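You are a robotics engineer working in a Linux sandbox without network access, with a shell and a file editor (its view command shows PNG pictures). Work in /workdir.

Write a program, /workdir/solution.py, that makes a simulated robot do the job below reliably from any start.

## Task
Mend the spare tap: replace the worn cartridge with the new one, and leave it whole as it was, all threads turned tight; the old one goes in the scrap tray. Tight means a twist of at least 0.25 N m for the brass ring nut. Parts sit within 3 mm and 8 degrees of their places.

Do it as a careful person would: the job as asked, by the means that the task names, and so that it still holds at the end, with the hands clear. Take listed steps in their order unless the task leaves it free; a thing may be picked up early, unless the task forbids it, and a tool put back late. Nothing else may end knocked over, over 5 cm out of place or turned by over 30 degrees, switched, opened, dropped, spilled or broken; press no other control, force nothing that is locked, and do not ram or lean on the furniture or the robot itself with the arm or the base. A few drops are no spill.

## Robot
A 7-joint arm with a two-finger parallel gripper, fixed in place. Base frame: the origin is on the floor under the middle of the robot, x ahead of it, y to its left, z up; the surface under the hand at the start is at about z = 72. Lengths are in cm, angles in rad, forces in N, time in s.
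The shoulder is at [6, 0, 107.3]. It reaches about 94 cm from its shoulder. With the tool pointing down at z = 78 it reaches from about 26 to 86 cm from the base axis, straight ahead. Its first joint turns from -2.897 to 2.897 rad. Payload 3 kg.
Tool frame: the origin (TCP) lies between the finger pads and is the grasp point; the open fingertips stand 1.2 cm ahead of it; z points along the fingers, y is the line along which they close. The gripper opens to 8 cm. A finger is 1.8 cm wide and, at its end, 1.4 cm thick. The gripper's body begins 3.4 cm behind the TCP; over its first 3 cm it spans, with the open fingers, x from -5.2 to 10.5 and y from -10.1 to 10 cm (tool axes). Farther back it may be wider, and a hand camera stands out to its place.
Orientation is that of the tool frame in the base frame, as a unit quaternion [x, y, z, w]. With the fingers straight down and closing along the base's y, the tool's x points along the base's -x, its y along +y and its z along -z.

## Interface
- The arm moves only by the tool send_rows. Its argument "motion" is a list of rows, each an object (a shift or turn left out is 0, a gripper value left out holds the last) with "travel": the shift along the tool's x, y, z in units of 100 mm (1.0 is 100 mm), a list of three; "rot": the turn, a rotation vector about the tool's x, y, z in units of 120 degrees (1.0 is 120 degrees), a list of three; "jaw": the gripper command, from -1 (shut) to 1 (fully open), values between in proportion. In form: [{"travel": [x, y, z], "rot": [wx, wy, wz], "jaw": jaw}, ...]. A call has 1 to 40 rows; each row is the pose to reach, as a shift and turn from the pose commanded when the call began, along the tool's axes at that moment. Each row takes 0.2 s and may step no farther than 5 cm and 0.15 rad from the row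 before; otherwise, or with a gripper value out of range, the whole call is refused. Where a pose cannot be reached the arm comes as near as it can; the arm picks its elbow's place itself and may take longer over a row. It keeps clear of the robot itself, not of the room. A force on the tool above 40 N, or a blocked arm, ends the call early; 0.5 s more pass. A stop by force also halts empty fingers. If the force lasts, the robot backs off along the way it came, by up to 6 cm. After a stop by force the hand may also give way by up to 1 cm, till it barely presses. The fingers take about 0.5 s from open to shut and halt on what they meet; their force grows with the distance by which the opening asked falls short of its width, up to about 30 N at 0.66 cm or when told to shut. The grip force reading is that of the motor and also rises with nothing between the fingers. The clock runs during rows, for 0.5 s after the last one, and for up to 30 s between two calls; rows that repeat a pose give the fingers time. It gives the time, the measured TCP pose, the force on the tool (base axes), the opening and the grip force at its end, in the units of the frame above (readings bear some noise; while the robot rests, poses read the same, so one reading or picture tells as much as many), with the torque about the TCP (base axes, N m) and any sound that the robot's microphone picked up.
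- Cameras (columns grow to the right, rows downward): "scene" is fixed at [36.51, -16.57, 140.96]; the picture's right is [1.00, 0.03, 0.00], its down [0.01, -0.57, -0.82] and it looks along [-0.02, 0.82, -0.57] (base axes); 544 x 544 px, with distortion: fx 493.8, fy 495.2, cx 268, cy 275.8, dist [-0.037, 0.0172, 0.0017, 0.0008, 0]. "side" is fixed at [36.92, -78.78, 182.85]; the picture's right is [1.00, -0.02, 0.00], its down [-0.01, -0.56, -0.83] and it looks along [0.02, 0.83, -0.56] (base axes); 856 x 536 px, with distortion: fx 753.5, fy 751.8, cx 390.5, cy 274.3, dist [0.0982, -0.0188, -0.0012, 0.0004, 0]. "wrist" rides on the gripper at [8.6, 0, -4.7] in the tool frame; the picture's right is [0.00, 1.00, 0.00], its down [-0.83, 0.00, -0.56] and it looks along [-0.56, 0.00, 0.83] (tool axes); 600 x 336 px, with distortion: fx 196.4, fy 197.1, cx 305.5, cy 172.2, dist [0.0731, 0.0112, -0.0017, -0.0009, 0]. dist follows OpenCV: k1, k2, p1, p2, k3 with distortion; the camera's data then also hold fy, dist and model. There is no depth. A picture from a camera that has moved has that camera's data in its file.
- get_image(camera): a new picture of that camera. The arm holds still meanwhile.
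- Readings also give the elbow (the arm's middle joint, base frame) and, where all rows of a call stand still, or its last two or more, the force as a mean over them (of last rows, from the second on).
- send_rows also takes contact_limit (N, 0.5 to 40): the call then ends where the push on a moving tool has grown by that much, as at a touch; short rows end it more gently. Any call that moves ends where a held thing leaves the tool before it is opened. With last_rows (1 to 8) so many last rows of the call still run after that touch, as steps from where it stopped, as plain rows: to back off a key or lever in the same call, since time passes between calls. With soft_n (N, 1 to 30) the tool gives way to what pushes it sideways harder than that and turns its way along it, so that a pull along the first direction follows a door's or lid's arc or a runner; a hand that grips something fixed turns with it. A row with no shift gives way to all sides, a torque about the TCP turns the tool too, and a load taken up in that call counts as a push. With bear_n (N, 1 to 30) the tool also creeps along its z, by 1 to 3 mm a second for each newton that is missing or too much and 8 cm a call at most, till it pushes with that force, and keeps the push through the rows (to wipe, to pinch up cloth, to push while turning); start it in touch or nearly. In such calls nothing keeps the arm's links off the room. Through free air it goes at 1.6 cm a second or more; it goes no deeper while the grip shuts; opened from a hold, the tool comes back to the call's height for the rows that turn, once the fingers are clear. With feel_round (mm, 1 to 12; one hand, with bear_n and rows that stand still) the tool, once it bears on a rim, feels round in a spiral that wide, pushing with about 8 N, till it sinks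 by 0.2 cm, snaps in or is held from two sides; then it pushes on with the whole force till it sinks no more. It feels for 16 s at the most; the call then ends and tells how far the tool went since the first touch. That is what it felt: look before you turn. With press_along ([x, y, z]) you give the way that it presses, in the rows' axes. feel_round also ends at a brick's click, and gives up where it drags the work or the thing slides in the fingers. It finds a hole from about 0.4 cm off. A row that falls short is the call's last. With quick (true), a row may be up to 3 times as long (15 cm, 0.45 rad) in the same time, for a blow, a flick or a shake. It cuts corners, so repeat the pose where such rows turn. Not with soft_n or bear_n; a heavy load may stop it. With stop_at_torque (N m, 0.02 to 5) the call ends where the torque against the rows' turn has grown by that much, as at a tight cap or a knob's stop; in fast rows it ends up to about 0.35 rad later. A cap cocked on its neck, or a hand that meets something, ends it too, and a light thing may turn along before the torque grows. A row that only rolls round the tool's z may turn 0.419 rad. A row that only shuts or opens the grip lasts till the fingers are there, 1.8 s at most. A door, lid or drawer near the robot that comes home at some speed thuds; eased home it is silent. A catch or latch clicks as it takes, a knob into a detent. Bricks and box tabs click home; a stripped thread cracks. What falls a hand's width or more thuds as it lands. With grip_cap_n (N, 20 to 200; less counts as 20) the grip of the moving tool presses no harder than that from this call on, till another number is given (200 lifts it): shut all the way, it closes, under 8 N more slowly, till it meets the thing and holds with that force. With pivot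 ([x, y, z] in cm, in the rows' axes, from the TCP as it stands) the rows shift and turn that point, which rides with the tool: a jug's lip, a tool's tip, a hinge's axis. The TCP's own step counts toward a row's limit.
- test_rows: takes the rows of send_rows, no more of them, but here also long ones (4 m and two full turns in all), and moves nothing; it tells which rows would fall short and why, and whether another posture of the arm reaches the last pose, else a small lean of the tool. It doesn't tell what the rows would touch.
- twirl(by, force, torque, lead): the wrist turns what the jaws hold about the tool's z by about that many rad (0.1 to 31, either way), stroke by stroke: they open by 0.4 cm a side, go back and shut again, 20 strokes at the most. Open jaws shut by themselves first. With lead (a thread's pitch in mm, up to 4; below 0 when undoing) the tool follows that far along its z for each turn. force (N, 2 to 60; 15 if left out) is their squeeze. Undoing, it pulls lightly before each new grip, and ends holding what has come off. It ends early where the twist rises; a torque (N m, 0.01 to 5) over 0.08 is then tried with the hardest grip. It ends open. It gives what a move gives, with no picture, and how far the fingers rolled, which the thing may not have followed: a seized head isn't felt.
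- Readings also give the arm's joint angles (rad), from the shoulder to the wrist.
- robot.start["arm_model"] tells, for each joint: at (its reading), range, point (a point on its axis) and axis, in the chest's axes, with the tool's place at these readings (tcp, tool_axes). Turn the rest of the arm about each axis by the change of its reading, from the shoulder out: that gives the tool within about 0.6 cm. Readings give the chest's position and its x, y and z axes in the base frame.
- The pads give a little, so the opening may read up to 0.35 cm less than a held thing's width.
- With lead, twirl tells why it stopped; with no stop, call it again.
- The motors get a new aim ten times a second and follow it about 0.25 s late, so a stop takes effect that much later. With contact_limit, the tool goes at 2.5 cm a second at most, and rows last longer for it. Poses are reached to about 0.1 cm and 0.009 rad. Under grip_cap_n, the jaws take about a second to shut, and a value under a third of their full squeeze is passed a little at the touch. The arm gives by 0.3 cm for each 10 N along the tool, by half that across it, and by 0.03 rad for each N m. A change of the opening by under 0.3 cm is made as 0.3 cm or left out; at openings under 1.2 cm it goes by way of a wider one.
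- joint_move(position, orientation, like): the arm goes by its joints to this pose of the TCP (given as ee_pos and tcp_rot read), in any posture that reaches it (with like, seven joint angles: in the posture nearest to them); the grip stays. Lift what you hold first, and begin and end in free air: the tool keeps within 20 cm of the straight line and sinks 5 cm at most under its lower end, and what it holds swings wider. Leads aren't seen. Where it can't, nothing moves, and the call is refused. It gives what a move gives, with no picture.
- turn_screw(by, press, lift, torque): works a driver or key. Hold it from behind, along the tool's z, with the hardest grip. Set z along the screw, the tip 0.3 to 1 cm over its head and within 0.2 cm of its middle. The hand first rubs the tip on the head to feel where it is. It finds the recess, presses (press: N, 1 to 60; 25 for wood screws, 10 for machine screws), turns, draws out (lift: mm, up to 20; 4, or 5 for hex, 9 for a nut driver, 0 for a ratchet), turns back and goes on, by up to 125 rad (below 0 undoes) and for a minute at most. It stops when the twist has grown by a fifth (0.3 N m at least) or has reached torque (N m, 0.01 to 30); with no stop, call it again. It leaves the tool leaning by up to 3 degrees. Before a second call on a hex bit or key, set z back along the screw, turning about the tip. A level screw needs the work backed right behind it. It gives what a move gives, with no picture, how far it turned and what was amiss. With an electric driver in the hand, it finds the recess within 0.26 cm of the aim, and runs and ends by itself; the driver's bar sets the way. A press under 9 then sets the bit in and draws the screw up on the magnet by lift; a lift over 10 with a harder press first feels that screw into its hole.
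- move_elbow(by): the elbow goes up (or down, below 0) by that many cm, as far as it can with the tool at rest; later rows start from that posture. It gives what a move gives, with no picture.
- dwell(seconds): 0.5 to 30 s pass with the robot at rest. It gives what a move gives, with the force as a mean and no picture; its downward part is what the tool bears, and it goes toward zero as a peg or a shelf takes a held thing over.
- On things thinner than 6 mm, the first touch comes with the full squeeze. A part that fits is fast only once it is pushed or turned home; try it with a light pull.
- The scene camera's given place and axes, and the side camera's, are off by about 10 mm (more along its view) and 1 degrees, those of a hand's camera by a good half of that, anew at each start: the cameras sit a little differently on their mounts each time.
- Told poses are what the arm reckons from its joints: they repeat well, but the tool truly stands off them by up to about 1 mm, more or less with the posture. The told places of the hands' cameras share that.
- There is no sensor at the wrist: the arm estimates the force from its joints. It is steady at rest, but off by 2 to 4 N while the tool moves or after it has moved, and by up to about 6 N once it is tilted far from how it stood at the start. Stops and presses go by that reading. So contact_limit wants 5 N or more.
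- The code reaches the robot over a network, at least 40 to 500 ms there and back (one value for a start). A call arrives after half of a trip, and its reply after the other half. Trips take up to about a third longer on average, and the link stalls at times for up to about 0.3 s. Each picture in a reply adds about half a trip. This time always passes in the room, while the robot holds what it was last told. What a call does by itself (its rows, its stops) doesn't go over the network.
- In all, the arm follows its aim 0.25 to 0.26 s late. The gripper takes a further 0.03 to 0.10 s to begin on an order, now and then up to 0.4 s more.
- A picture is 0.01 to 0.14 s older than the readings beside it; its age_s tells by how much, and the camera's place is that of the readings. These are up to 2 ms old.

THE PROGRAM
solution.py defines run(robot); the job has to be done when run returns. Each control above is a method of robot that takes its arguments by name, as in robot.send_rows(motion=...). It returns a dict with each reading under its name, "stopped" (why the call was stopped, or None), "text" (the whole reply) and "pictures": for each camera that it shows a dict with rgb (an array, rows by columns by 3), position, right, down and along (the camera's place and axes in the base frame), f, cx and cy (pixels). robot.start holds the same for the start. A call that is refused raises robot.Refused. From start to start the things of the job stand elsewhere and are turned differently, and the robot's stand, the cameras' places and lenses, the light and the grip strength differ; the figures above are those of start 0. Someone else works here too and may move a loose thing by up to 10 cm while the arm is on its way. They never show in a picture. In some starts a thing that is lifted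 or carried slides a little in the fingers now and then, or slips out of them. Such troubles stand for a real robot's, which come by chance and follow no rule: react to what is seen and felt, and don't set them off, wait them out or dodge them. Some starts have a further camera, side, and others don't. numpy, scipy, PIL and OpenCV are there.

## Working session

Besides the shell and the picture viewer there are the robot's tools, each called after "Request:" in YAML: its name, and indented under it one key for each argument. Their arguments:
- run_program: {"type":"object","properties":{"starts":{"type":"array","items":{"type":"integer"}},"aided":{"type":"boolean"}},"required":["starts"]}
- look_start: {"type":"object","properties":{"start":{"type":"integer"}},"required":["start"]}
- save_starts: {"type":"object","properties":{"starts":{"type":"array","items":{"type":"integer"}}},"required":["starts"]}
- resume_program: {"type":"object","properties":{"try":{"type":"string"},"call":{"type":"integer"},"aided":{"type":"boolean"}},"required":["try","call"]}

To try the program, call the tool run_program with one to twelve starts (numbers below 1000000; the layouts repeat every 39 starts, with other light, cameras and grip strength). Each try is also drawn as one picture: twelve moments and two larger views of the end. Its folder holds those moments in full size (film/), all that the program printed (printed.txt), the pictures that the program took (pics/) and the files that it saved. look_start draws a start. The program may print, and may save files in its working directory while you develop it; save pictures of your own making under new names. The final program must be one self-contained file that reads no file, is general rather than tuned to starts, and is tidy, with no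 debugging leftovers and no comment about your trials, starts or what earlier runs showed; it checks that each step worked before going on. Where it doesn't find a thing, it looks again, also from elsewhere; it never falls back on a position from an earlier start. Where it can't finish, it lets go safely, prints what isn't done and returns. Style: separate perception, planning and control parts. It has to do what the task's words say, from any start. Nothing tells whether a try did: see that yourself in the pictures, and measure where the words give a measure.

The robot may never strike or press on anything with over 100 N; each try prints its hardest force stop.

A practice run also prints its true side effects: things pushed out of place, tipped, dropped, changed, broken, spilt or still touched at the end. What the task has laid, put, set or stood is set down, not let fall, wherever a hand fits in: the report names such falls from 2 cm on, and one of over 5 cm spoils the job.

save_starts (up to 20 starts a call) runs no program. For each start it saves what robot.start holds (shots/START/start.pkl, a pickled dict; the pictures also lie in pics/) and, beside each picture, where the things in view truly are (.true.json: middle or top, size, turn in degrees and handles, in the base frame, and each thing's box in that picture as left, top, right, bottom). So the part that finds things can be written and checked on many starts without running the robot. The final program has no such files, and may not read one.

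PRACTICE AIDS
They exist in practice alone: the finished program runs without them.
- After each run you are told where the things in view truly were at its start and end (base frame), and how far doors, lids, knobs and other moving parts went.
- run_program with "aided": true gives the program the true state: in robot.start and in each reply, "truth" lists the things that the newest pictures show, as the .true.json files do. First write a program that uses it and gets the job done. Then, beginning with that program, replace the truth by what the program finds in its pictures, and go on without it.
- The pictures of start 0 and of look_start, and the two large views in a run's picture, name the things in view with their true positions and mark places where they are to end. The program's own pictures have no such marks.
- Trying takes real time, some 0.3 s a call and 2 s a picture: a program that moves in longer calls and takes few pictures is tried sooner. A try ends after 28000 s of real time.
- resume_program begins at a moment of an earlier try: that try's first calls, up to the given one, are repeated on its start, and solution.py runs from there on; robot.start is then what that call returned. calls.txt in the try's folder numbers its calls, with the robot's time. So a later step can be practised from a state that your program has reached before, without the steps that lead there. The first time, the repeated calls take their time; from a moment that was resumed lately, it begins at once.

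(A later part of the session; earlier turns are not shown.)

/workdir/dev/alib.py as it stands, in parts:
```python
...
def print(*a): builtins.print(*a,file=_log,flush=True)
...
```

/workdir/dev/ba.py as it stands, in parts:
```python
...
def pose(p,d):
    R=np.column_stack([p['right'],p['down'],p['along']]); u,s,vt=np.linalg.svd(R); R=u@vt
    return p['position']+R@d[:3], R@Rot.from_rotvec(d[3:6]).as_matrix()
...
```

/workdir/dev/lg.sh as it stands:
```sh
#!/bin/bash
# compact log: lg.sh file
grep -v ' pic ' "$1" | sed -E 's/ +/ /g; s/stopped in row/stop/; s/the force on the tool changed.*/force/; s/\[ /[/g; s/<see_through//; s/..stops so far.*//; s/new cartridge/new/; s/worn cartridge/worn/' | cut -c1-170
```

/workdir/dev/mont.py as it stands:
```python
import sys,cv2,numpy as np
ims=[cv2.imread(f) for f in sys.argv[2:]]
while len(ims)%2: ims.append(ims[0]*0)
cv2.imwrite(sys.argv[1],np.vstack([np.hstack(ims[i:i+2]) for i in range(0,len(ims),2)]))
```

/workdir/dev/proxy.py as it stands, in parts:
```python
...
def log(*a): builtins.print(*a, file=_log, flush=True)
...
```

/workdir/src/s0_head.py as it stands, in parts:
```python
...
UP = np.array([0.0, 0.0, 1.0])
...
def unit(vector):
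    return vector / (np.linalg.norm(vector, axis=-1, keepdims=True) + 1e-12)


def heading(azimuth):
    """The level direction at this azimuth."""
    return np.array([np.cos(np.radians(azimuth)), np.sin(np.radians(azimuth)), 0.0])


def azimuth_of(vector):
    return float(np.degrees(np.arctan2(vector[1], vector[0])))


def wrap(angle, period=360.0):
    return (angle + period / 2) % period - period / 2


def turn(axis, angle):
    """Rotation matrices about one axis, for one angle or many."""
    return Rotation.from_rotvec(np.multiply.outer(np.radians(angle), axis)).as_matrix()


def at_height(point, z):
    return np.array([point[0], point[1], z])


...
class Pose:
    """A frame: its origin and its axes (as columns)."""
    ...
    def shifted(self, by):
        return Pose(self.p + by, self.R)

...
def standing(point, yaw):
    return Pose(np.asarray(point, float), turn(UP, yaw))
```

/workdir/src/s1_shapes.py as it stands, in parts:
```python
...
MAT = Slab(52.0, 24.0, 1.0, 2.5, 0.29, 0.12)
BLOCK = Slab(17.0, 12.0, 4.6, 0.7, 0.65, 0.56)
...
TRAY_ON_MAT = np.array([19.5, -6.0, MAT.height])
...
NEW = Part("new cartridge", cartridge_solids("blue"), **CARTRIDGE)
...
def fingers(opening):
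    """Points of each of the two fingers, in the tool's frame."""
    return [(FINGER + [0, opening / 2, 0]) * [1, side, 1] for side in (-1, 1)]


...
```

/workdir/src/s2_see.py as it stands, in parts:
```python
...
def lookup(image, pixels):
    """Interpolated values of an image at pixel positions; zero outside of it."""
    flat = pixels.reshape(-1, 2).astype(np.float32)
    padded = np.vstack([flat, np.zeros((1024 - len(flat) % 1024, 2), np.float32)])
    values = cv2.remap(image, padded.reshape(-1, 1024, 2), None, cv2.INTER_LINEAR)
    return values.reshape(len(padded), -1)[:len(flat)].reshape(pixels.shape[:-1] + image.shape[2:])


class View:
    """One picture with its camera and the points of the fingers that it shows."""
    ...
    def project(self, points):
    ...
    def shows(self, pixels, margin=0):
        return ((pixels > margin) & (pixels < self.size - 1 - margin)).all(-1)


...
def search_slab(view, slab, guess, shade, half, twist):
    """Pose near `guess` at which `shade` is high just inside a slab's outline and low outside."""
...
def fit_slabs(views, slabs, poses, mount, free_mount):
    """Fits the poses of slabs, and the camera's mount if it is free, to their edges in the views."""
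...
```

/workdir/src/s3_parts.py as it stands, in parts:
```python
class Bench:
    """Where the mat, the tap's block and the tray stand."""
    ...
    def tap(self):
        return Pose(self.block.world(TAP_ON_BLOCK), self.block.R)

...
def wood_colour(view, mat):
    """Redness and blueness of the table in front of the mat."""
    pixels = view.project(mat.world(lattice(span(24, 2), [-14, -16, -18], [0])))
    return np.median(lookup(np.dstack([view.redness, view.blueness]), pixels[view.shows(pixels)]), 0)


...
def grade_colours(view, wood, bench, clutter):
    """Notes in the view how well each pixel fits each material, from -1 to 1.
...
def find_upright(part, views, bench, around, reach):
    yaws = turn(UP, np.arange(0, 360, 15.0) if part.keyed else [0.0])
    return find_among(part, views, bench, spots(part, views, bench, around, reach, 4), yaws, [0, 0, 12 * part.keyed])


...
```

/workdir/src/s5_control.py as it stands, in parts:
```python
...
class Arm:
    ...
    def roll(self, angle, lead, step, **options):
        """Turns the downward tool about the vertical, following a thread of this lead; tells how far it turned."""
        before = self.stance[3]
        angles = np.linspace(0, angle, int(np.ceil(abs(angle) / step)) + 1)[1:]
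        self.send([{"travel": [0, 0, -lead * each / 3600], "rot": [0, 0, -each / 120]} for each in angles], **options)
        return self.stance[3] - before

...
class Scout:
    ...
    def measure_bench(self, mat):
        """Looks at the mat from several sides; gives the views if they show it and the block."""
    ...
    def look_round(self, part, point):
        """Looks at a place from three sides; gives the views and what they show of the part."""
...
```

```bash
cd /workdir; grep -E '^(23[0-9]|22[4-9]) ' runs/036_start62/log.txt | grep pic | cut -c1-60; python3 dev/mont.py /tmp/m.png $(grep -E '^(23[0-9]|22[4-9]) ' runs/036_start62/log.txt | grep look_round | grep pic | awk '{print "runs/036_start62/"$3".png"}') $(grep -E '^(8[0-9]) ' runs/036_start60/log.txt | grep look_round | grep pic | awk '{print "runs/036_start60/"$3".png"}')
```

```text
228     pic p066_look_round
230     pic p067_look_round
232     pic p068_look_round
236 t580 cross<travel<pick            n25 [-21.9 -19.6  84.2
237 t582 jaws<pick<shift              n3 [-21.9  -19.61  84.
238 t583 pick<shift<set_aside         n2 [-21.9  -19.61  84.
239     pic p069_confirm
```

View /tmp/m.png

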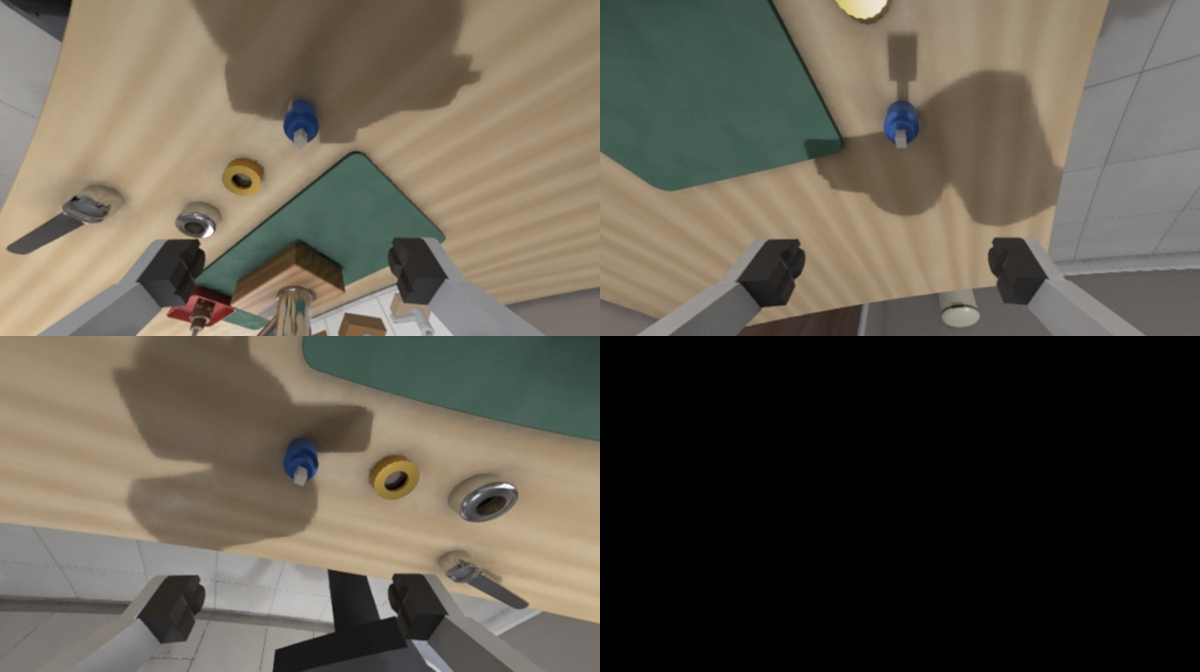

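```bash
cd /workdir/dev; cat > ld.py <<'E'
import sys,glob,time,pickle,os,re
exec(''.join(open(f).read() for f in sorted(glob.glob('/workdir/src/s[0-4]*.py'))))
np.set_printoptions(precision=2,suppress=True,linewidth=200)
def raw(f):
    d=pickle.load(open(f[:-4]+'.pkl','rb')); d['pic']['rgb']=cv2.imread(f[:-4]+'.png')[...,::-1]; return d
def view(d,mount): return View(d['pic'],mount,map(Pose(d['ee'],d['R']).world,fingers(d['w'])))
def setup(run):
    c=run+'/setup.pk'
    if not os.path.exists(c):
        ds=[raw(f) for f in sorted(glob.glob(run+'/p*measure_bench.png'))[-5:]]; T=ds[-1]['truth']
        t=T['spare tap']; tap=standing(at_height(np.array(t['centre'])-5.25*heading(t['yaw']),73),t['yaw']); block=tap@standing([2,0,0],0)
        V=[view(d,np.zeros(6)) for d in ds]; mat=block.shifted(-UP)
        mat,_=search_slab(V[0],MAT,mat,V[0].green,8,10); block,_=search_slab(V[0],BLOCK,mat.shifted(UP),1-V[0].green,8,14)
        (mat,block),mount=fit_slabs(V,[MAT,BLOCK],[mat,block],np.zeros(6),True)
        pickle.dump((mat.p,mat.R,block.p,block.R,mount,wood_colour(V[0],mat)),open(c,'wb'))
    a,b,c_,d,mount,wood=pickle.load(open(c,'rb')); mat=Pose(a,b)
    return Bench(mat,Pose(c_,d),mat@standing(TRAY_ON_MAT,0)),mount,wood
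def triples(run):
    fs=sorted(glob.glob(run+'/p*look_round.png'))
    return [fs[i:i+3] for i in range(0,len(fs)-2,3)]
E
cat > t23.py <<'E'
from ld import *
out=[]
for run in sorted(glob.glob('/workdir/runs/02[689]_*')+glob.glob('/workdir/runs/03[56]_*')):
    try: bench,mount,wood=setup(run)
    except Exception as e: print(run,e); continue
    sets=[sorted(glob.glob(run+'/p*measure_bench.png'))[-5:]]+triples(run)
    for k,fs in enumerate(sets):
        d=pickle.load(open(fs[-1][:-4]+'.pkl','rb')); t=d['truth'].get('new cartridge')
        if not t or t['tilt']>3 or t['centre'][2]>82 or (k and np.hypot(*(d['ee']-t['centre'])[:2])>5): continue
        V=[view(raw(f),mount) for f in fs]
        for v in V: grade_colours(v,wood,bench,[])
        s=find_upright(NEW,V,bench,np.array(t['centre']),3)
        out.append((fs,mount,s.pose.p,t['yaw']-90,k>0))
pickle.dump(out,open('/tmp/ribs.pk','wb')); print(len(out))
E
OMP_NUM_THREADS=1 timeout 570 python3 t23.py
```

```text
89
```

```bash
cd /workdir/dev; cat > t24.py <<'E'
from ld import *
D=pickle.load(open('/tmp/ribs.pk','rb'))
def old(views, foot):
    azimuths = np.arange(0, 360, 2.0); out = turn(UP, azimuths)[:, :, 0]
    points = foot + 1.9 * out[:, None] + np.outer(np.linspace(0.7, 2.9, 8), UP)
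    pale = weight = 0.0
    for view in views:
        pixels = view.project(points); colour = lookup(view.rgb, pixels); bright = np.log(colour[..., 0] + 6).mean(1)
        facing = np.maximum(out @ unit(view.pose.p - foot - 2 * UP) - 0.1, 0) * view.shows(pixels).all(1)
        pale = pale + facing * (bright - np.maximum(np.roll(bright, 10), np.roll(bright, -10))); weight = weight + facing
    return azimuths,gaussian_filter1d(pale / (weight + 0.05), 1.5, mode="wrap")
def mk(kind,r,gap,z0,z1,pw):
  def new(views, foot):
    azimuths = np.arange(0, 360, 2.0); out = turn(UP, azimuths)[:, :, 0]
    points = foot + r * out[:, None] + np.outer(np.linspace(z0,z1, 8), UP)
    pale = weight = 0.0
    for view in views:
        pixels = view.project(points); colour = np.log(lookup(view.rgb, pixels)+6)
        bright = {'r':colour[...,0],'rb':colour[...,0]-colour[...,2],'g':colour[...,1]}[kind].mean(1)
        facing = np.maximum(out @ unit(view.pose.p - foot - 2 * UP) - 0.1, 0)**pw * view.shows(pixels).all(1)
        pale = pale + facing * (bright - np.maximum(np.roll(bright, gap), np.roll(bright, -gap))); weight = weight + facing
    return azimuths,gaussian_filter1d(pale / (weight + 0.05**pw), 1.5, mode="wrap")
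  return new
S=[([view(raw(f),m) for f in fs],foot,yaw,lr,fs) for fs,m,foot,yaw,lr in D]
def ev(name,f,verbose=False):
    R=[]
    for V,foot,yaw,lr,fs in S:
        a,p=f(V,foot); near=np.abs(wrap(a-yaw))<20
        R.append((lr,p[near].max(),p[~near].max(),wrap(a[near][p[near].argmax()]-yaw)))
        if verbose and R[-1][1]<0.45: print(fs[0][14:38],np.array(R[-1]),'best side',min(abs(wrap(azimuth_of(v.pose.p-foot)-yaw)) for v in V).__round__())
    R=np.array(R)
    for k in (0,1):
        r=R[R[:,0]==k]; print(name,'lr' if k else 'sv',len(r),'true pct',np.percentile(r[:,1],[0,10,25,50]),'false max %.2f'%r[:,2].max(),'err max %.0f'%np.abs(r[r[:,1]>r[:,2].max(),3]).max())
ev('old',old,True)
for a in (('r',1.9,10,0.7,2.9,2),('r',1.9,8,1.2,2.9,2),('rb',1.9,10,0.7,2.9,2),('r',1.9,10,1.6,3.0,2)): ev(a,mk(*a))
E
OMP_NUM_THREADS=1 timeout 570 python3 t24.py
```

```text
026_start11/p000_measure [0. 0. 0. 0.] best side 67
026_start26/p000_measure [  0.   0.   0. -18.] best side 153
026_start26/p005_look_ro [1.   0.02 0.13 2.  ] best side 73
026_start26/p024_look_ro [1.   0.24 0.14 0.  ] best side 53
026_start7/p000_measure_ [ 0. -0.  0. 19.] best side 43
028_start40/p000_measure [0.   0.04 0.   1.  ] best side 34
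028_start41/p000_measure [  0.   0.   0. -18.] best side 84
028_start43/p000_measure [  0.   0.   0. -19.] best side 76
028_start44/p000_measure [0.   0.21 0.05 4.  ] best side 3
028_start46/p000_measure [0.   0.04 0.   9.  ] best side 48
028_start50/p000_measure [ 0.  0.  0. 10.] best side 74
029_start52/p000_measure [ 0.    0.    0.01 10.  ] best side 56
029_start53/p000_measure [  0.   0.   0. -19.] best side 150
029_start53/p005_look_ro [ 1.   0.1  0.1 -1. ] best side 61
029_start55/p034_look_ro [1.   0.37 0.07 3.  ] best side 34
029_start59/p000_measure [  0.   0.   0. -18.] best side 144
036_start60/p002_measure [ 0.    0.07  0.02 -5.  ] best side 67
036_start61/p002_measure [0. 0. 0. 3.] best side 52
036_start61/p027_look_ro [ 1.    0.43  0.09 -2.  ] best side 42
036_start61/p047_look_ro [1.   0.34 0.09 3.  ] best side 44
036_start62/p021_look_ro [ 1.    0.36  0.04 -4.  ] best side 49
036_start62/p061_look_ro [1.   0.18 0.04 3.  ] best side 41
036_start62/p066_look_ro [1.   0.11 0.1  0.  ] best side 38
036_start62/p071_look_ro [1.   0.15 0.12 0.  ] best side 37
036_start62/p076_look_ro [ 1.    0.02 -0.05  2.  ] best side 48
036_start62/p081_look_ro [ 1.   -0.01 -0.04  2.  ] best side 57
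036_start62/p086_look_ro [ 1.   -0.02 -0.06  3.  ] best side 58
036_start62/p091_look_ro [ 1.   -0.01 -0.06  1.  ] best side 58
036_start62/p096_look_ro [ 1.   -0.03 -0.06  1.  ] best side 60
036_start62/p101_look_ro [ 1.    0.19 -0.06 -3.  ] best side 43
036_start64/p002_measure [  0.   0.   0. -19.] best side 106
036_start65/p002_measure [  0.   0.   0. -18.] best side 154
036_start65/p007_look_ro [1.   0.01 0.16 0.  ] best side 73
036_start67/p002_measure [  0.     0.     0.02 -18.  ] best side 86
036_start69/p002_measure [  0.   0.   0. -19.] best side 136
036_start69/p007_look_ro [ 1.    0.28  0.25 -1.  ] best side 58
036_start69/p021_look_ro [1.   0.41 0.16 1.  ] best side 48
036_start70/p002_measure [  0.     0.     0.04 -18.  ] best side 81
036_start71/p002_measure [  0.   0.   0. -19.] best side 131
old sv 39 true pct [-0.    0.    0.    0.21] false max 0.05 err max 5
old lr 50 true pct [-0.03  0.02  0.25  0.52] false max 0.25 err max 4
('r', 1.9, 10, 0.7, 2.9, 2) sv 39 true pct [-0.    0.    0.    0.17] false max 0.05 err max 6
('r', 1.9, 10, 0.7, 2.9, 2) lr 50 true pct [-0.03  0.01  0.3   0.62] false max 0.30 err max 4
('r', 1.9, 8, 1.2, 2.9, 2) sv 39 true pct [0.   0.   0.   0.14] false max 0.08 err max 5
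('r', 1.9, 8, 1.2, 2.9, 2) lr 50 true pct [-0.02  0.01  0.22  0.49] false max 0.29 err max 3
('rb', 1.9, 10, 0.7, 2.9, 2) sv 39 true pct [0.  0.  0.  0.1] false max 0.02 err max 11
('rb', 1.9, 10, 0.7, 2.9, 2) lr 50 true pct [-0.04  0.01  0.11  0.24] false max 0.06 err max 6
('r', 1.9, 10, 1.6, 3.0, 2) sv 39 true pct [0.   0.   0.   0.25] false max 0.10 err max 7
('r', 1.9, 10, 1.6, 3.0, 2) lr 50 true pct [-0.03  0.04  0.46  0.68] false max 0.39 err max 3
```

```bash
cd /workdir; ls runs/036_start60/p0[1-4]*.png | xargs -n1 basename | tr '\n' ' '; python3 - <<'E'
import cv2,numpy as np,glob,re
L=open('runs/036_start60/log.txt').read().split('\n')
fs=[l.split()[2] for l in L if ' pic ' in l and int(l.split()[0]) in list(range(82,90))+[130]]
print(fs)
ims=[cv2.resize(cv2.imread('runs/036_start60/%s.png'%f)[20:260,150:450],None,fx=2,fy=2,interpolation=cv2.INTER_CUBIC) for f in fs]
cv2.imwrite('/tmp/m.png',np.vstack([np.hstack(ims[:2]),np.hstack(ims[2:4])]))
E
```

```text
p010_measure_tap.png p011_confirm.png p012_measure_tap.png p013_confirm.png p014_measure_tap.png p015_look_round.png p016_look_round.png p017_look_round.png p018_measure_tray.png p019_measure_tap.png p020_look_round.png p021_look_round.png p022_look_round.png p023_measure_tray.png p024_measure_tap.png p025_look_round.png p026_look_round.png p027_look_round.png p028_look_round.png p029_look_round.png p030_look_round.png p031_look_round.png p032_look_round.png p033_look_round.png p034_look_round.png p035_look_round.png p036_look_round.png p037_measure_tray.png p038_confirm.png p039_look_round.png p040_look_round.png p041_look_round.png p042_measure_tray.png p043_measure_tap.png p044_look_round.png p045_look_round.png p046_look_round.png p047_look_round.png p048_look_round.png p049_look_round.png ['p020_look_round',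 'p021_look_round', 'p022_look_round', 'p038_confirm']
```

View /tmp/m.png

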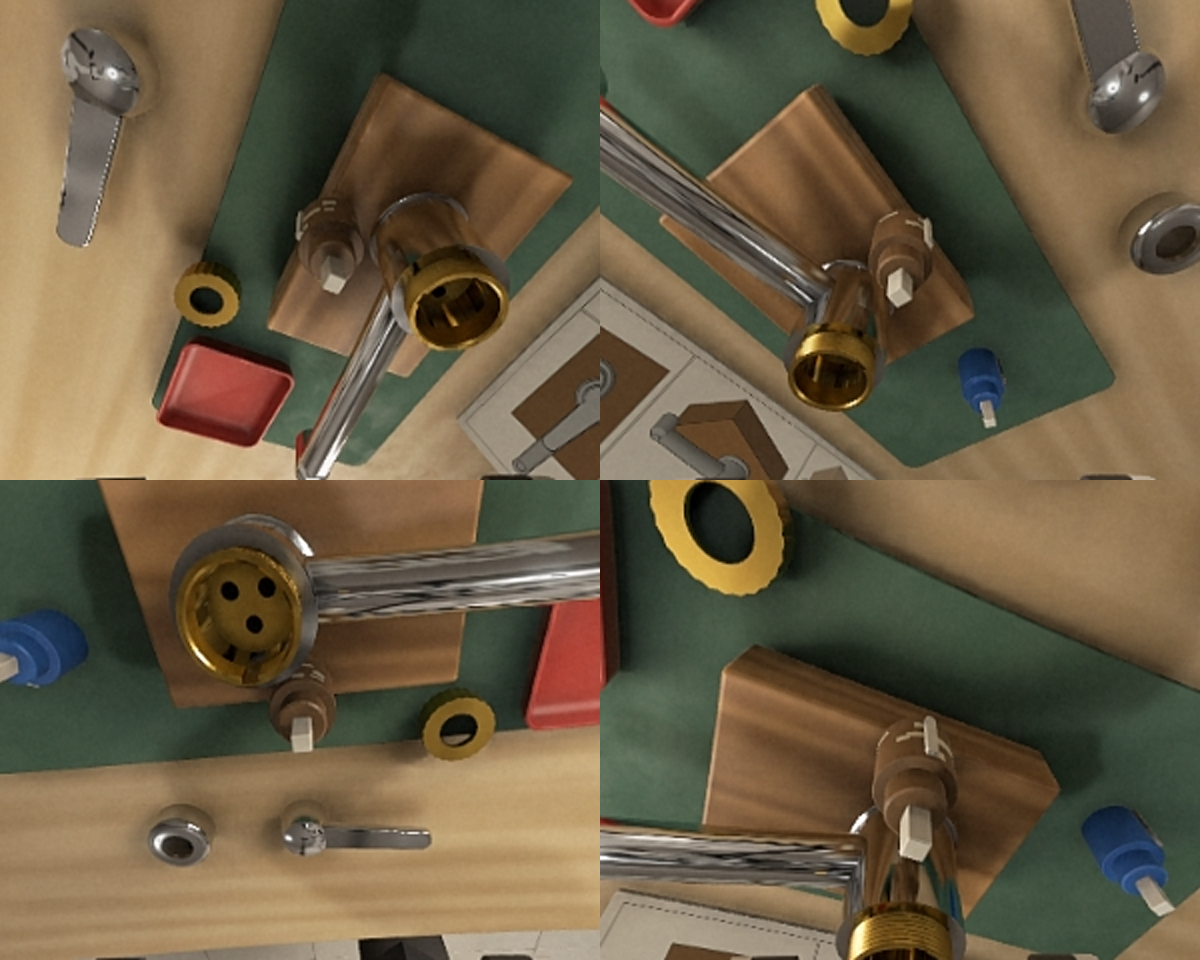

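```bash
cd /workdir; show(){ dev/lg.sh runs/036_start$1/log.txt | grep -v 'travel<look_round\|measure_bench\|withdraw\|jaws<\|test every\|find_again\|tr<measure' | sed -E 's/cross<travel</tr</; s/ q3 -?[0-9]+//' | grep -v 'tr<measure\|pick<install' ; }; show 63 | sed -n '/install ======== new/,$p' | head -64 | cut -c1-135
```

```text
 ## install ======== new True 1.3s
 ## measure_tap tap [54.6 53.53 73. ] yaw -44.9 | err [-0.19 0.12] 0.1 0.2s
143 t305 tr<pick n32 [-17.77 -15.62 80.86] [405 0 0] q7 -134 F[2 -1 -1] w 7.99 
 ## confirm ring nut at [-17.73 -15.58 -0.99] yaw 0 tilt 0 | err [-0.06 0.12 -0.04] yaw 0 tilt 0 0.3s
 ## confirm ring nut at [-17.73 -15.58 -0.99] yaw 0 tilt 0 | err [-0.06 0.12 -0.04] yaw 0 tilt 0 0.3s
 !!!! DROP ring nut row 23 of 37
151 t318 tr<insert n28 [-7.67 -6.61 87.56] [303 0 0] q7 -57 F[2 -1 -1] w 5.76 off[-3.02 3.74 12.82] tilt 180 
152 t320 tr<insert n3 [-7.66 -6.61 87.56] [303 0 0] q7 -57 F[2 -1 -1] w 0.00 off[-3.03 3.73 12.82] tilt 180 
 ## install LOST [44.5 54.26 87.56]
 ## look_round support 12.7 area 15.2 tilt 175 3.2s
 ## locate ring nut at [-11.58 -9.66 2.07] yaw 176 tilt 175 | err [-0.06 0.12 0.12] yaw -0 tilt 180 rib True 3.2s
163 t344 tr<pick n15 [-13.12 -12.33 81.1 ] [190 -27 -2] q7 100 F[2 -2 0] w 7.99 
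164 t345 pick<shift<set_aside n2 [-13.25 -12.41 81.01] [190 -27 -2] q7 102 F[2 -1 0] w 7.99 
 ## confirm ring nut at [-11.58 -9.66 2.07] yaw 176 tilt 175 | err [-0.06 0.12 0.12] yaw -0 tilt 180 0.3s
166 t347 pick<shift<set_aside n4 [-12.24 -10.87 77.67] [190 -27 -2] q7 102 F[2 -2 0] w 7.99 
 ## confirm ring nut at [-11.58 -9.66 2.07] yaw 176 tilt 175 | err [-0.06 0.12 0.12] yaw -0 tilt 180 0.3s
168 t350 feel<pick<shift n7 [-11.6 -9.6 74.82] [190 -27 -2] q7 103 F[2 -2 2] w 7.99 
170 t354 tr<land n37 [-15. -12.67 77.9 ] [233 0 0] q7 29 F[2 -2 0] w 0.00 off[-0.21 -1.37 3.45] tilt 159 stop 12: the held thing left t
 ## set_aside LOST [35.03 55.15 77.9 ]
 ## install LOST [35.03 55.15 77.9 ]
 ## look_round support 12.3 area 15.9 tilt 158 2.9s
 ## locate ring nut at [-13.64 -12.9 1.63] yaw -73 tilt 158 | err [-0.08 0.03 -0.05] yaw -0 tilt 159 rib True 2.9s
181 t376 tr<pick n9 [-14.03 -11.9 81.29] [419 -8 -2] q7 -149 F[2 -1 0] w 7.99 
182 t377 pick<shift<set_aside n2 [-14.07 -11.9 81.33] [419 -8 -1] q7 -149 F[2 -2 0] w 7.99 
 ## confirm ring nut at [-13.64 -12.9 1.63] yaw -73 tilt 158 | err [-0.08 0.03 -0.05] yaw -0 tilt 159 0.3s
184 t378 pick<shift<set_aside n3 [-13.75 -12.43 77.79] [419 -8 -1] q7 -148 F[3 -2 1] w 7.99 
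 ## confirm ring nut at [-13.64 -12.9 1.63] yaw -73 tilt 158 | err [-0.08 0.03 -0.05] yaw -0 tilt 159 0.3s
186 t381 feel<pick<shift n7 [-13.78 -12.77 74.41] [419 -8 -1] q7 -147 F[1 -2 0] w 7.99 
188 t388 tr<land n26 [-22.65 -19.67 76.89] [330 60 0] q7 -27 F[3 -3 0] w 4.68 off[-0.05 0.04 0.08] tilt 92 
189 t390 feel<land<shift n11 [-22.52 -19.7 74.45] [330 60 0] q7 -26 F[3 -4 2] w 4.68 off[-0.01 0.01 0.08] tilt 92 stop 9: force
 ## set_aside LOST [25.3 55.27 74.42]
 ## install LOST [25.3 55.27 74.42]
 ## look_round support 11.8 area 14.2 tilt 90 2.9s
 ## locate ring nut at [-21.14 -19.33 1.43] yaw 56 tilt 90 | err [-0.12 0.09 0.02] yaw 0 tilt 90 rib True 2.9s
199 test would fall short: row 32 row 32: joint 7 at its end (1 is at the shoulder);
200 test would fall short: row 34 row 34: joint 7 at its end (1 is at the shoulder);
201 test would fall short: row 32 row 32: joint 7 at its end (1 is at the shoulder);
202 test would fall short: row 32 row 32: joint 7 at its end (1 is at the shoulder);
204 test would fall short: row 32 row 32: joint 7 at its end (1 is at the shoulder);
205 test would fall short: row 34 row 34: joint 7 at its end (1 is at the shoulder);
206 test would fall short: row 32 row 32: joint 7 at its end (1 is at the shoulder);
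207 test would fall short: row 32 row 32: joint 7 at its end (1 is at the shoulder);
209 test would fall short: row 32 row 32: joint 7 at its end (1 is at the shoulder);
210 test would fall short: row 34 row 34: joint 7 at its end (1 is at the shoulder);
211 test would fall short: row 32 row 32: joint 7 at its end (1 is at the shoulder);
212 test would fall short: row 32 row 32: joint 7 at its end (1 is at the shoulder);
214 test would fall short: row 32 row 32: joint 7 at its end (1 is at the shoulder);
215 test would fall short: row 32 row 32: joint 7 at its end (1 is at the shoulder);
216 test would fall short: row 32 row 32: joint 7 at its end (1 is at the shoulder);
217 test would fall short: row 32 row 32: joint 7 at its end (1 is at the shoulder);
219 test would fall short: row 32 row 32: joint 7 at its end (1 is at the shoulder);
220 test would fall short: row 32 row 32: joint 7 at its end (1 is at the shoulder);
222 t422 tr<pick n23 [-27.66 -20.17 79.32] [333 45 -9] q7 -36 F[4 -4 0] w 7.99 
223 t422 pick<shift<set_aside n2 [-27.66 -20.18 79.31] [333 45 -8] q7 -36 F[4 -4 1] w 7.99 
 ## confirm ring nut at [-21.14 -19.33 1.43] yaw 56 tilt 90 | err [-0.12 0.09 0.02] yaw 0 tilt 90 0.3s
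225 t424 pick<shift<set_aside n3 [-25.51 -20. 77.23] [333 45 -8] q7 -35 F[2 -3 1] w 7.99 
 ## confirm ring nut at [-21.14 -19.33 1.43] yaw 56 tilt 90 | err [-0.12 0.09 0.02] yaw 0 tilt 90 0.3s
227 t427 feel<pick<shift n8 [-22.68 -19.63 74.36] [333 45 -8] q7 -34 F[1 -3 1] w 7.99 
229 t434 tr<land n24 [-19.16 -6.83 79.31] [270 -30 0] q7 -12 F[2 0 0] w 4.70 off[0.09 -0.09 0.04] tilt 165 
230 t437 feel<land<shift n15 [-19.03 -6.87 75.27] [270 -30 0] q7 -12 F[2 -1 0] w 4.70 off[0.11 -0.03 0.1 ] tilt 165 stop 13: force
 ## set_aside LOST [36.26 61.99 74.54]
 ## install LOST [36.26 61.99 74.54]
 ## look_round support 12.6 area 15.2 tilt 180 3.0s
 ## locate ring nut at [-18.72 -7.22 1.91] yaw 168 tilt 180 | err [-0.05 0.14 -0.04] yaw -0 tilt 180 rib True 3.0s
```

```bash
cd /workdir; show(){ dev/lg.sh runs/036_start$1/log.txt | grep -v 'travel<look_round\|measure_bench\|withdraw\|jaws<\|test \|find_again\|tr<measure\|confirm ring\|look_round sup' | sed -E 's/cross<travel</tr</; s/ q3 -?[0-9]+//' | grep -v 'tr<measure\|pick<install\|pick<shift<set' ; }; show 63 | sed -n '/^230 /,$p' | head -64 | cut -c1-135
```

```text
230 t437 feel<land<shift n15 [-19.03 -6.87 75.27] [270 -30 0] q7 -12 F[2 -1 0] w 4.70 off[0.11 -0.03 0.1 ] tilt 165 stop 13: force
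 ## set_aside LOST [36.26 61.99 74.54]
 ## install LOST [36.26 61.99 74.54]
 ## locate ring nut at [-18.72 -7.22 1.91] yaw 168 tilt 180 | err [-0.05 0.14 -0.04] yaw -0 tilt 180 rib True 3.0s
241 t466 tr<pick n35 [-18.64 -10.77 80.72] [228 -30 0] q7 88 F[1 -1 1] w 7.99 
246 t472 feel<pick<shift n7 [-18.69 -7.19 74.66] [228 -30 0] q7 89 F[3 -2 -1] w 7.99 
248 t480 tr<land n31 [-22.71 -19.66 76.97] [330 60 0] q7 -26 F[4 -4 0] w 4.80 off[0.07 0.06 0.07] tilt 90 
249 t482 feel<land<shift n11 [-22.66 -19.63 74.42] [330 60 0] q7 -25 F[4 -4 2] w 4.80 off[0.05 0.02 0.12] tilt 90 stop 9: force
 ## set_aside LOST [25.3 55.27 74.42]
 ## install LOST [25.3 55.27 74.42]
 ## locate ring nut at [-20.87 -20.19 1.42] yaw 58 tilt 90 | err [-0.15 0.08 0.02] yaw 0 tilt 90 rib True 2.9s
268 t512 tr<pick n26 [-27.79 -22.22 78.61] [323 52 7] q7 -21 F[2 -3 1] w 7.99 
273 t517 feel<pick<shift n8 [-22.42 -20.55 74.38] [322 53 7] q7 -19 F[3 -3 1] w 7.99 
 !!!! DROP ring nut row 14 of 24
275 t523 tr<land n19 [-20.55 -12.95 78.11] [293 0 0] q7 -18 F[0 -1 0] w 5.81 off[3.02 0.88 4.58] tilt 180 
276 t524 tr<land n3 [-20.51 -12.88 78.12] [293 0 0] q7 -18 F[-1 -1 0] w 0.00 off[3.01 0.96 4.6 ] tilt 180 
 ## set_aside LOST [30.98 58.9 78.12]
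 ## install LOST [30.98 58.9 78.12]
 ## locate ring nut at [-17.83 -14.98 0.91] yaw 107 tilt 180 | err [-0.01 0.12 -0.04] yaw -0 tilt 180 rib True 2.9s
290 t549 tr<pick n9 [-17.44 -13.25 80.44] [392 -15 0] q7 -124 F[2 -2 0] w 7.99 
296 t556 feel<pick<shift n6 [-17.84 -14.99 73.64] [392 -15 0] q7 -122 F[1 -2 1] w 6.29 
298 t563 tr<land n26 [-22.66 -19.61 78.37] [330 75 0] q7 -27 F[3 -4 0] w 4.82 off[-0.05 -0.05 0.1 ] tilt 90 
299 t565 feel<land<shift n7 [-22.63 -19.61 76.07] [330 75 0] q7 -27 F[3 -3 1] w 4.82 off[-0.05 -0.05 0.07] tilt 90 
 ## set_aside LOST [25.3 55.27 76.01]
 ## install LOST [25.3 55.27 76.01]
 ## locate ring nut at [-23.09 -18.78 1.44] yaw -142 tilt 91 | err [-0.04 0.09 0.03] yaw -0 tilt 90 rib True 2.9s
310 t593 tr<pick n19 [-20.38 -18.02 81.09] [323 -16 -3] q7 -61 F[2 -1 0] w 7.99 
315 t598 feel<pick<shift n9 [-22.11 -18.67 74.45] [323 -16 -3] q7 -58 F[2 -1 0] w 7.99 
317 t603 tr<land n15 [-21.99 -19.44 76.82] [330 60 1] q7 -28 F[4 -4 -2] w 4.70 off[-0.06 -0.05 0.14] tilt 14 
318 t606 feel<land<shift n8 [-21.87 -19.44 74.33] [330 60 0] q7 -27 F[3 -4 0] w 4.70 off[-0.1 -0. 0.08] tilt 14 
 ## set_aside LOST [25.3 55.27 74.4 ]
 ## install LOST [25.3 55.27 74.4 ]
 ## locate ring nut at [-22.05 -19.52 -0.99] yaw 0 tilt 0 | err [-0.09 0.08 -0.04] yaw 0 tilt 0 rib True 3.1s
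 ## measure_tap tap [54.61 53.52 73. ] yaw -45.0 | err [-0.18 0.1 ] 0.0 0.2s
329 t641 tr<pick n25 [-22.04 -19.54 80.6 ] [360 0 0] q7 -84 F[2 -2 0] w 7.99 
336 t650 tr<insert n28 [-12.63 -11.25 78.35] [302 0 0] q7 -47 F[2 -2 0] w 0.00 off[-1.44 3.55 4.63] tilt 0 stop 11: the held thing left
 ## install LOST [37.72 54.48 78.35]
 ## locate ring nut at [-14.98 -14.33 -0.99] yaw 0 tilt 0 | err [-0.01 0.16 -0.04] yaw 0 tilt 0 rib True 2.9s
 ## measure_tap tap [54.6 53.54 73. ] yaw -44.9 | err [-0.19 0.12] 0.1 0.2s
347 t680 tr<pick n32 [-14.94 -14.24 80.69] [405 0 0] q7 -135 F[1 -1 1] w 7.99 
354 t694 tr<insert n36 [0.02 -0.05 93.35] [225 0 0] q7 7 F[1 -2 0] w 4.68 off[-0.02 -0.15 -0. ] tilt 0 
355 t698 feel<insert<install n20 [0.08 0.02 86.59] [225 0 0] q7 8 F[2 -2 1] w 4.68 off[-0.03 -0.16 0.04] tilt 0 stop 19: force
 ## measure_tap tap [54.61 53.55 73. ] yaw -45.0 | err [-0.18 0.14] 0.0 0.2s
359 t702 tr<screw_down n3 [-0.08 -0.02 89.9 ] [225 0 0] q7 8 F[1 -2 0] w 7.99 
360 t704 feel<screw_down<install n6 [0.06 0.03 86.59] [225 0 0] q7 8 F[2 -2 0] w 7.99 
361 t757 twirl<screw_down<install n0 [0.1 0.04 86.2 ] [257 -1 0] q7 -21 F[0 -2 0] w 7.10 ['fingers rolled: 12.008', 'strokes: 6']
362 t815 twirl<screw_down<install n0 [1.15 0.43 87.43] [235 -1 0] q7 -2 F[1 -2 1] w 7.99 force
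363 t832 twirl<screw_down<install n0 [-0.98 -0.3 87.55] [162 -1 -1] q7 67 F[1 -2 -1] w 3.72 the twist at the wrist rose to the torque a
365 t834 roll<tighten<screw_down n1 [-0.96 -0.3 87.54] [161 -1 -1] q7 68 F[1 -2 -1] w 2.30 Tz 0.28 
366 t834 roll<tighten<screw_down n1 [-0.96 -0.32 87.54] [160 -1 -1] q7 69 F[1 -2 -1] w 2.33 Tz 0.26 
367 t835 roll<tighten<screw_down n1 [-0.96 -0.34 87.54] [158 -1 -1] q7 71 F[2 -3 -1] w 2.33 Tz 0.28 
368 t836 roll<tighten<screw_down n1 [-0.95 -0.36 87.55] [157 -1 -1] q7 72 F[2 -3 -1] w 2.30 Tz 0.24 
369 t837 roll<tighten<screw_down n1 [-0.92 -0.36 87.55] [155 -1 -1] q7 74 F[2 -5 0] w 2.30 Tz 0.19 
370 t838 roll<tighten<screw_down n1 [-0.88 -0.36 87.54] [154 -1 -1] q7 75 F[2 -4 0] w 2.33 Tz 0.20 
371 t838 roll<tighten<screw_down n1 [-0.83 -0.38 87.52] [152 -1 -1] q7 76 F[2 -5 0] w 2.33 Tz 0.20 
372 t839 roll<tighten<screw_down n1 [-0.8 -0.38 87.52] [150 0 -1] q7 78 F[2 -4 0] w 2.33 Tz 0.15 
373 t840 roll<tighten<screw_down n1 [-0.77 -0.39 87.52] [149 -1 -1] q7 79 F[0 -7 2] w 2.33 Tz 0.15 
374 t840 roll<tighten<screw_down n1 [-0.78 -0.43 87.53] [147 -1 -1] q7 80 F[3 -6 1] w 2.33 Tz 0.10 
375 t841 roll<tighten<screw_down n1 [-0.74 -0.43 87.52] [146 0 -1] q7 82 F[1 -8 1] w 2.30 Tz 0.06 
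376 t842 roll<tighten<screw_down n1 [-0.74 -0.45 87.52] [144 0 -1] q7 83 F[0 -10 1] w 2.33 Tz -0.01 
377 t843 roll<tighten<screw_down n1 [-0.76 -0.48 87.51] [143 0 -1] q7 85 F[0 -10 2] w 2.33 Tz 0.14 
378 t844 roll<tighten<screw_down n1 [-0.77 -0.49 87.52] [141 0 -1] q7 86 F[0 -10 2] w 2.33 Tz 0.13 
379 t844 roll<tighten<screw_down n1 [-0.78 -0.51 87.53] [140 0 -1] q7 87 F[0 -10 2] w 2.30 Tz 0.14 
380 t845 roll<tighten<screw_down n1 [-0.79 -0.52 87.53] [138 0 -1] q7 89 F[0 -10 2] w 2.33 Tz 0.24 
```

```bash
cd /workdir; grep -E '^36[1-4] ' runs/036_start63/log.txt | sed -E 's/ +/ /g' | cut -c1-420; grep -h 'twirl<' runs/02[89]*/log.txt runs/03[56]*/log.txt | sed -E 's/ +/ /g; s/twirl<screw_down<install n0//; s/q3 -?[0-9]+//; s/the twist at the wrist.*\[/TORQUE [/; s/, .stops so.*//' | cut -c1-150 | head -64
```

```text
361 t757 twirl<screw_down<install n0 [ 0.1 0.04 86.2 ] [257 -1 0] q3 18 q7 -21 F[ 0 -2 0] w 7.10 ['fingers rolled: 12.008', 'strokes: 6']
362 t815 twirl<screw_down<install n0 [ 1.15 0.43 87.43] [235 -1 0] q3 14 q7 -2 F[ 1 -2 1] w 7.99 the force on the tool changed by as much as was asked; the c ['fingers rolled: 8.168', 'strokes: 6']
363 t832 twirl<screw_down<install n0 [-0.98 -0.3 87.55] [162 -1 -1] q3 1 q7 67 F[ 1 -2 -1] w 3.72 the twist at the wrist rose to the torque asked for ['fingers rolled: 1.239', 'strokes: 3']
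364 t833 jaws<tighten<screw_down n3 [-0.97 -0.29 87.54] [162 -1 -1] q3 1 q7 67 F[ 1 -1 -1] w 2.30 Tz -0.03 
139 t388  [-0.01 -0.04 86.24] [257 0 1] q7 -16 F[-1 1 -1] w 7.32 ['fingers rolled: 12.008', 'strokes: 6']
140 t427  [-0.01 -0.08 85.99] [245 -1 1] q7 -5 F[ 0 2 -1] w 7.30 TORQUE ['fingers rolled: 7.261', 'strokes: 5']
112 t292  [-0.06 0.07 86.26] [257 0 0] q7 -19 F[ 0 0 -1] w 7.10 ['fingers rolled: 12.008', 'strokes: 6']
113 t330  [-0.06 0.07 86.02] [268 0 0] q7 -28 F[ 1 0 -1] w 7.11 TORQUE ['fingers rolled: 6.981', 'strokes: 5']
106 t326  [-0.01 -0.12 86.24] [257 1 -1] q7 -10 F[0 0 0] w 7.10 ['fingers rolled: 12.008', 'strokes: 6']
107 t366  [-0.05 -0.07 85.94] [266 1 -1] q7 -19 F[0 1 0] w 7.16 TORQUE ['fingers rolled: 7.086', 'strokes: 5']
113 t334  [-0. -0.03 86.27] [257 0 -1] q7 -13 F[ 0 1 -1] w 7.10 ['fingers rolled: 12.008', 'strokes: 6']
114 t374  [-0.02 -0.06 86.12] [236 1 0] q7 6 F[ 0 1 -1] w 7.07 TORQUE ['fingers rolled: 7.295', 'strokes: 5']
112 t304  [-0.07 0.12 86.31] [257 -1 0] q7 -10 F[-1 0 -1] w 7.10 ['fingers rolled: 12.008', 'strokes: 6']
113 t355  [-0.04 0.05 86.11] [238 -1 0] q7 8 F[ 0 0 -1] w 7.16 TORQUE ['fingers rolled: 8.221', 'strokes: 7']
109 t296  [ 0.09 -0.1 86.21] [257 0 1] q7 -21 F[ 3 -1 -1] w 7.10 ['fingers rolled: 12.008', 'strokes: 6']
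110 t336  [ 0.04 0.01 86. ] [236 -1 0] q7 -1 F[1 0 0] w 7.07 TORQUE ['fingers rolled: 7.295', 'strokes: 5']
132 t350  [-0.08 0.02 86.3 ] [257 0 1] q7 -19 F[-1 -1 0] w 7.34 ['fingers rolled: 12.008', 'strokes: 6']
133 t390  [-0.03 -0.01 86.09] [217 -1 0] q7 18 F[ 0 -2 0] w 7.28 TORQUE ['fingers rolled: 7.627', 'strokes: 5']
107 t308  [ 0.07 -0.09 86.29] [257 0 0] q7 -26 F[-1 0 0] w 7.11 ['fingers rolled: 12.008', 'strokes: 6']
108 t360  [-0.02 -0.12 86.26] [239 0 0] q7 -6 F[-1 -1 -1] w 7.13 TORQUE ['fingers rolled: 8.29', 'strokes: 7']
106 t296  [ 0.1 -0.12 86.33] [257 0 1] q7 -16 F[0 0 0] w 7.10 ['fingers rolled: 12.008', 'strokes: 6']
107 t358  [-0.02 -0.1 86.37] [388 0 0] q7 -134 F[-1 0 0] w 7.13 TORQUE ['fingers rolled: 10.245', 'strokes: 8']
107 t298  [ 0.13 -0.07 86.29] [257 0 -1] q7 -25 F[ 0 -2 0] w 7.34 ['fingers rolled: 12.008', 'strokes: 6']
108 t338  [ 0.03 0.02 86.09] [228 0 -1] q7 2 F[ 0 -1 0] w 7.33 TORQUE ['fingers rolled: 7.365', 'strokes: 5']
111 t300  [-0.08 -0. 86.31] [258 -1 1] q7 -10 F[0 2 0] w 7.10 ['fingers rolled: 12.008', 'strokes: 6']
112 t351  [-0.13 0.02 86.25] [236 -1 0] q7 10 F[0 0 1] w 7.15 TORQUE ['fingers rolled: 8.343', 'strokes: 7']
106 t279  [ 0.02 0.01 86.4 ] [257 0 1] q7 -8 F[ 1 -1 1] w 7.34 ['fingers rolled: 12.008', 'strokes: 6']
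107 t330  [-0.06 0.08 86.29] [197 0 0] q7 47 F[0 0 1] w 7.29 TORQUE ['fingers rolled: 7.959', 'strokes: 7']
175 t510  [ 0.04 0.05 86.17] [257 0 -1] q7 -21 F[0 1 1] w 7.10 ['fingers rolled: 12.008', 'strokes: 6']
176 t550  [ 0.04 0.1 86.01] [263 -1 0] q7 -25 F[-1 0 2] w 7.13 TORQUE ['fingers rolled: 6.981', 'strokes: 5']
210 t541  [ 0.03 0.08 86.26] [257 -1 0] q7 -11 F[2 0 0] w 7.20 ['fingers rolled: 12.008', 'strokes: 6']
211 t591  [ 0.03 0.02 86.02] [259 -1 0] q7 -12 F[ 2 -3 1] w 7.08 TORQUE ['fingers rolled: 8.273', 'strokes: 7']
140 t348  [-0.08 -0.03 86.11] [257 0 0] q7 -26 F[-1 0 0] w 7.28 ['fingers rolled: 12.008', 'strokes: 6']
141 t386  [-0.07 -0.06 85.94] [259 1 -1] q7 -27 F[-3 0 1] w 7.24 TORQUE ['fingers rolled: 6.981', 'strokes: 5']
132 t498  [ 0.04 -0.01 86.17] [257 0 1]  q7 -20 F[-1 1 0] w 7.33 ['fingers rolled: 12.008', 'strokes: 6']
133 t537  [ 0.1 -0.11 85.97] [255 0 0]  q7 -19 F[0 2 0] w 7.27 TORQUE ['fingers rolled: 7.261', 'strokes: 5']
243 t657  [-0. -0.05 86.34] [257 1 0]  q7 -16 F[0 1 0] w 7.10 ['fingers rolled: 12.008', 'strokes: 6']
244 t696  [-0.06 -0. 86.21] [268 1 0]  q7 -26 F[-1 1 -1] w 7.13 TORQUE ['fingers rolled: 6.981', 'strokes: 5']
361 t757  [ 0.1 0.04 86.2 ] [257 -1 0]  q7 -21 F[ 0 -2 0] w 7.10 ['fingers rolled: 12.008', 'strokes: 6']
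362 t815  [ 1.15 0.43 87.43] [235 -1 0]  q7 -2 F[ 1 -2 1] w 7.99 the force on the tool changed by as much as was asked; the c ['fingers rolled: 8.168'
363 t832  [-0.98 -0.3 87.55] [162 -1 -1]  q7 67 F[ 1 -2 -1] w 3.72 TORQUE ['fingers rolled: 1.239', 'strokes: 3']
263 t580  [ 0.06 -0.03 86.23] [257 0 1]  q7 -15 F[-1 -1 0] w 7.10 ['fingers rolled: 12.008', 'strokes: 6']
264 t620  [-0.05 0.02 86.07] [269 0 1]  q7 -25 F[-1 -1 0] w 7.17 TORQUE ['fingers rolled: 7.086', 'strokes: 5']
205 t527  [ 0.03 -0. 86.35] [257 0 -1]  q7 -16 F[1 1 2] w 7.34 ['fingers rolled: 12.008', 'strokes: 6']
206 t566  [-0.04 0.04 86.23] [254 0 -1]  q7 -13 F[ 0 -1 2] w 7.29 TORQUE ['fingers rolled: 7.208', 'strokes: 5']
157 t388  [ 0.05 0.04 86.26] [257 0 1]  q7 -20 F[ 0 0 -1] w 7.35 ['fingers rolled: 12.008', 'strokes: 6']
158 t428  [ 0.04 -0.03 86.13] [249 0 1]  q7 -12 F[-1 0 0] w 7.28 TORQUE ['fingers rolled: 7.261', 'strokes: 5']
221 t585  [-0.04 0.08 86.2 ] [257 0 0]  q7 -18 F[1 2 1] w 7.33 ['fingers rolled: 12.008', 'strokes: 6']
222 t624  [ 0.01 0.01 86.11] [255 -1 0]  q7 -14 F[1 0 3] w 7.29 TORQUE ['fingers rolled: 7.156', 'strokes: 5']
135 t343  [ 0.05 -0.02 86.25] [258 0 0]  q7 -21 F[ 0 1 -1] w 7.33 ['fingers rolled: 12.008', 'strokes: 6']
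136 t382  [-0.05 -0.01 86.08] [255 1 0]  q7 -19 F[ 0 3 -1] w 7.31 TORQUE ['fingers rolled: 7.261', 'strokes: 5']
137 t346  [-0.08 0.03 86.31] [257 0 0]  q7 -27 F[-1 -1 -1] w 7.20 ['fingers rolled: 12.008', 'strokes: 6']
138 t415  [-0.17 -0.04 86.29] [260 0 0]  q7 -26 F[ 0 -2 -1] w 7.14 TORQUE ['fingers rolled: 8.936', 'strokes: 9']
```

```bash
cd /workdir; for r in runs/028_start4[0-9] runs/028_start5* runs/036_start{61,64,65,66,68,69,71}; do echo -n "$(basename $r): "; grep 'roll<tighten' $r/log.txt | grep -o 'Tz [-0-9.]*' | cut -c4- | tr '\n' ' '; echo; done; ls runs/036_start63/film | tr '\n' ' '; grep -n 'measure_tap tap' runs/028_start48/log.txt | tail -3 | cut -c1-120
```

```text
028_start40: 
028_start41: 
028_start42: 
028_start43: 
028_start44: 
028_start45: 
028_start46: 
028_start47: 
028_start48: 
028_start49: 
028_start50: 
028_start51: 
036_start61: 0.85 1.12 1.08 
036_start64: 0.72 0.65 0.82 
036_start65: 0.34 0.52 0.60 0.65 
036_start66: 0.50 0.77 0.93 
036_start68: 0.24 0.63 0.46 0.64 
036_start69: 0.22 0.48 0.52 0.71 
036_start71: 0.52 0.58 0.90 
00_0s.png 01_31s.png 02_70s.png 03_98s.png 04_141s.png 05_181s.png 06_260s.png 07_322s.png 08_445s.png 09_553s.png 10_757s.png 11_857s.png 132:      ## measure_tap tap [40.61 53.49 73.  ] yaw -44.9 | err [0.02 0.07] 0.1 0.2s
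146:      ## measure_tap tap [40.54 53.51 73.  ] yaw -46.9 | err [0.02 0.07] 0.1 0.2s
167:      ## measure_tap tap [40.57 53.52 73.  ] yaw -46.9 | err [0.05 0.08] 0.1 0.2s
```

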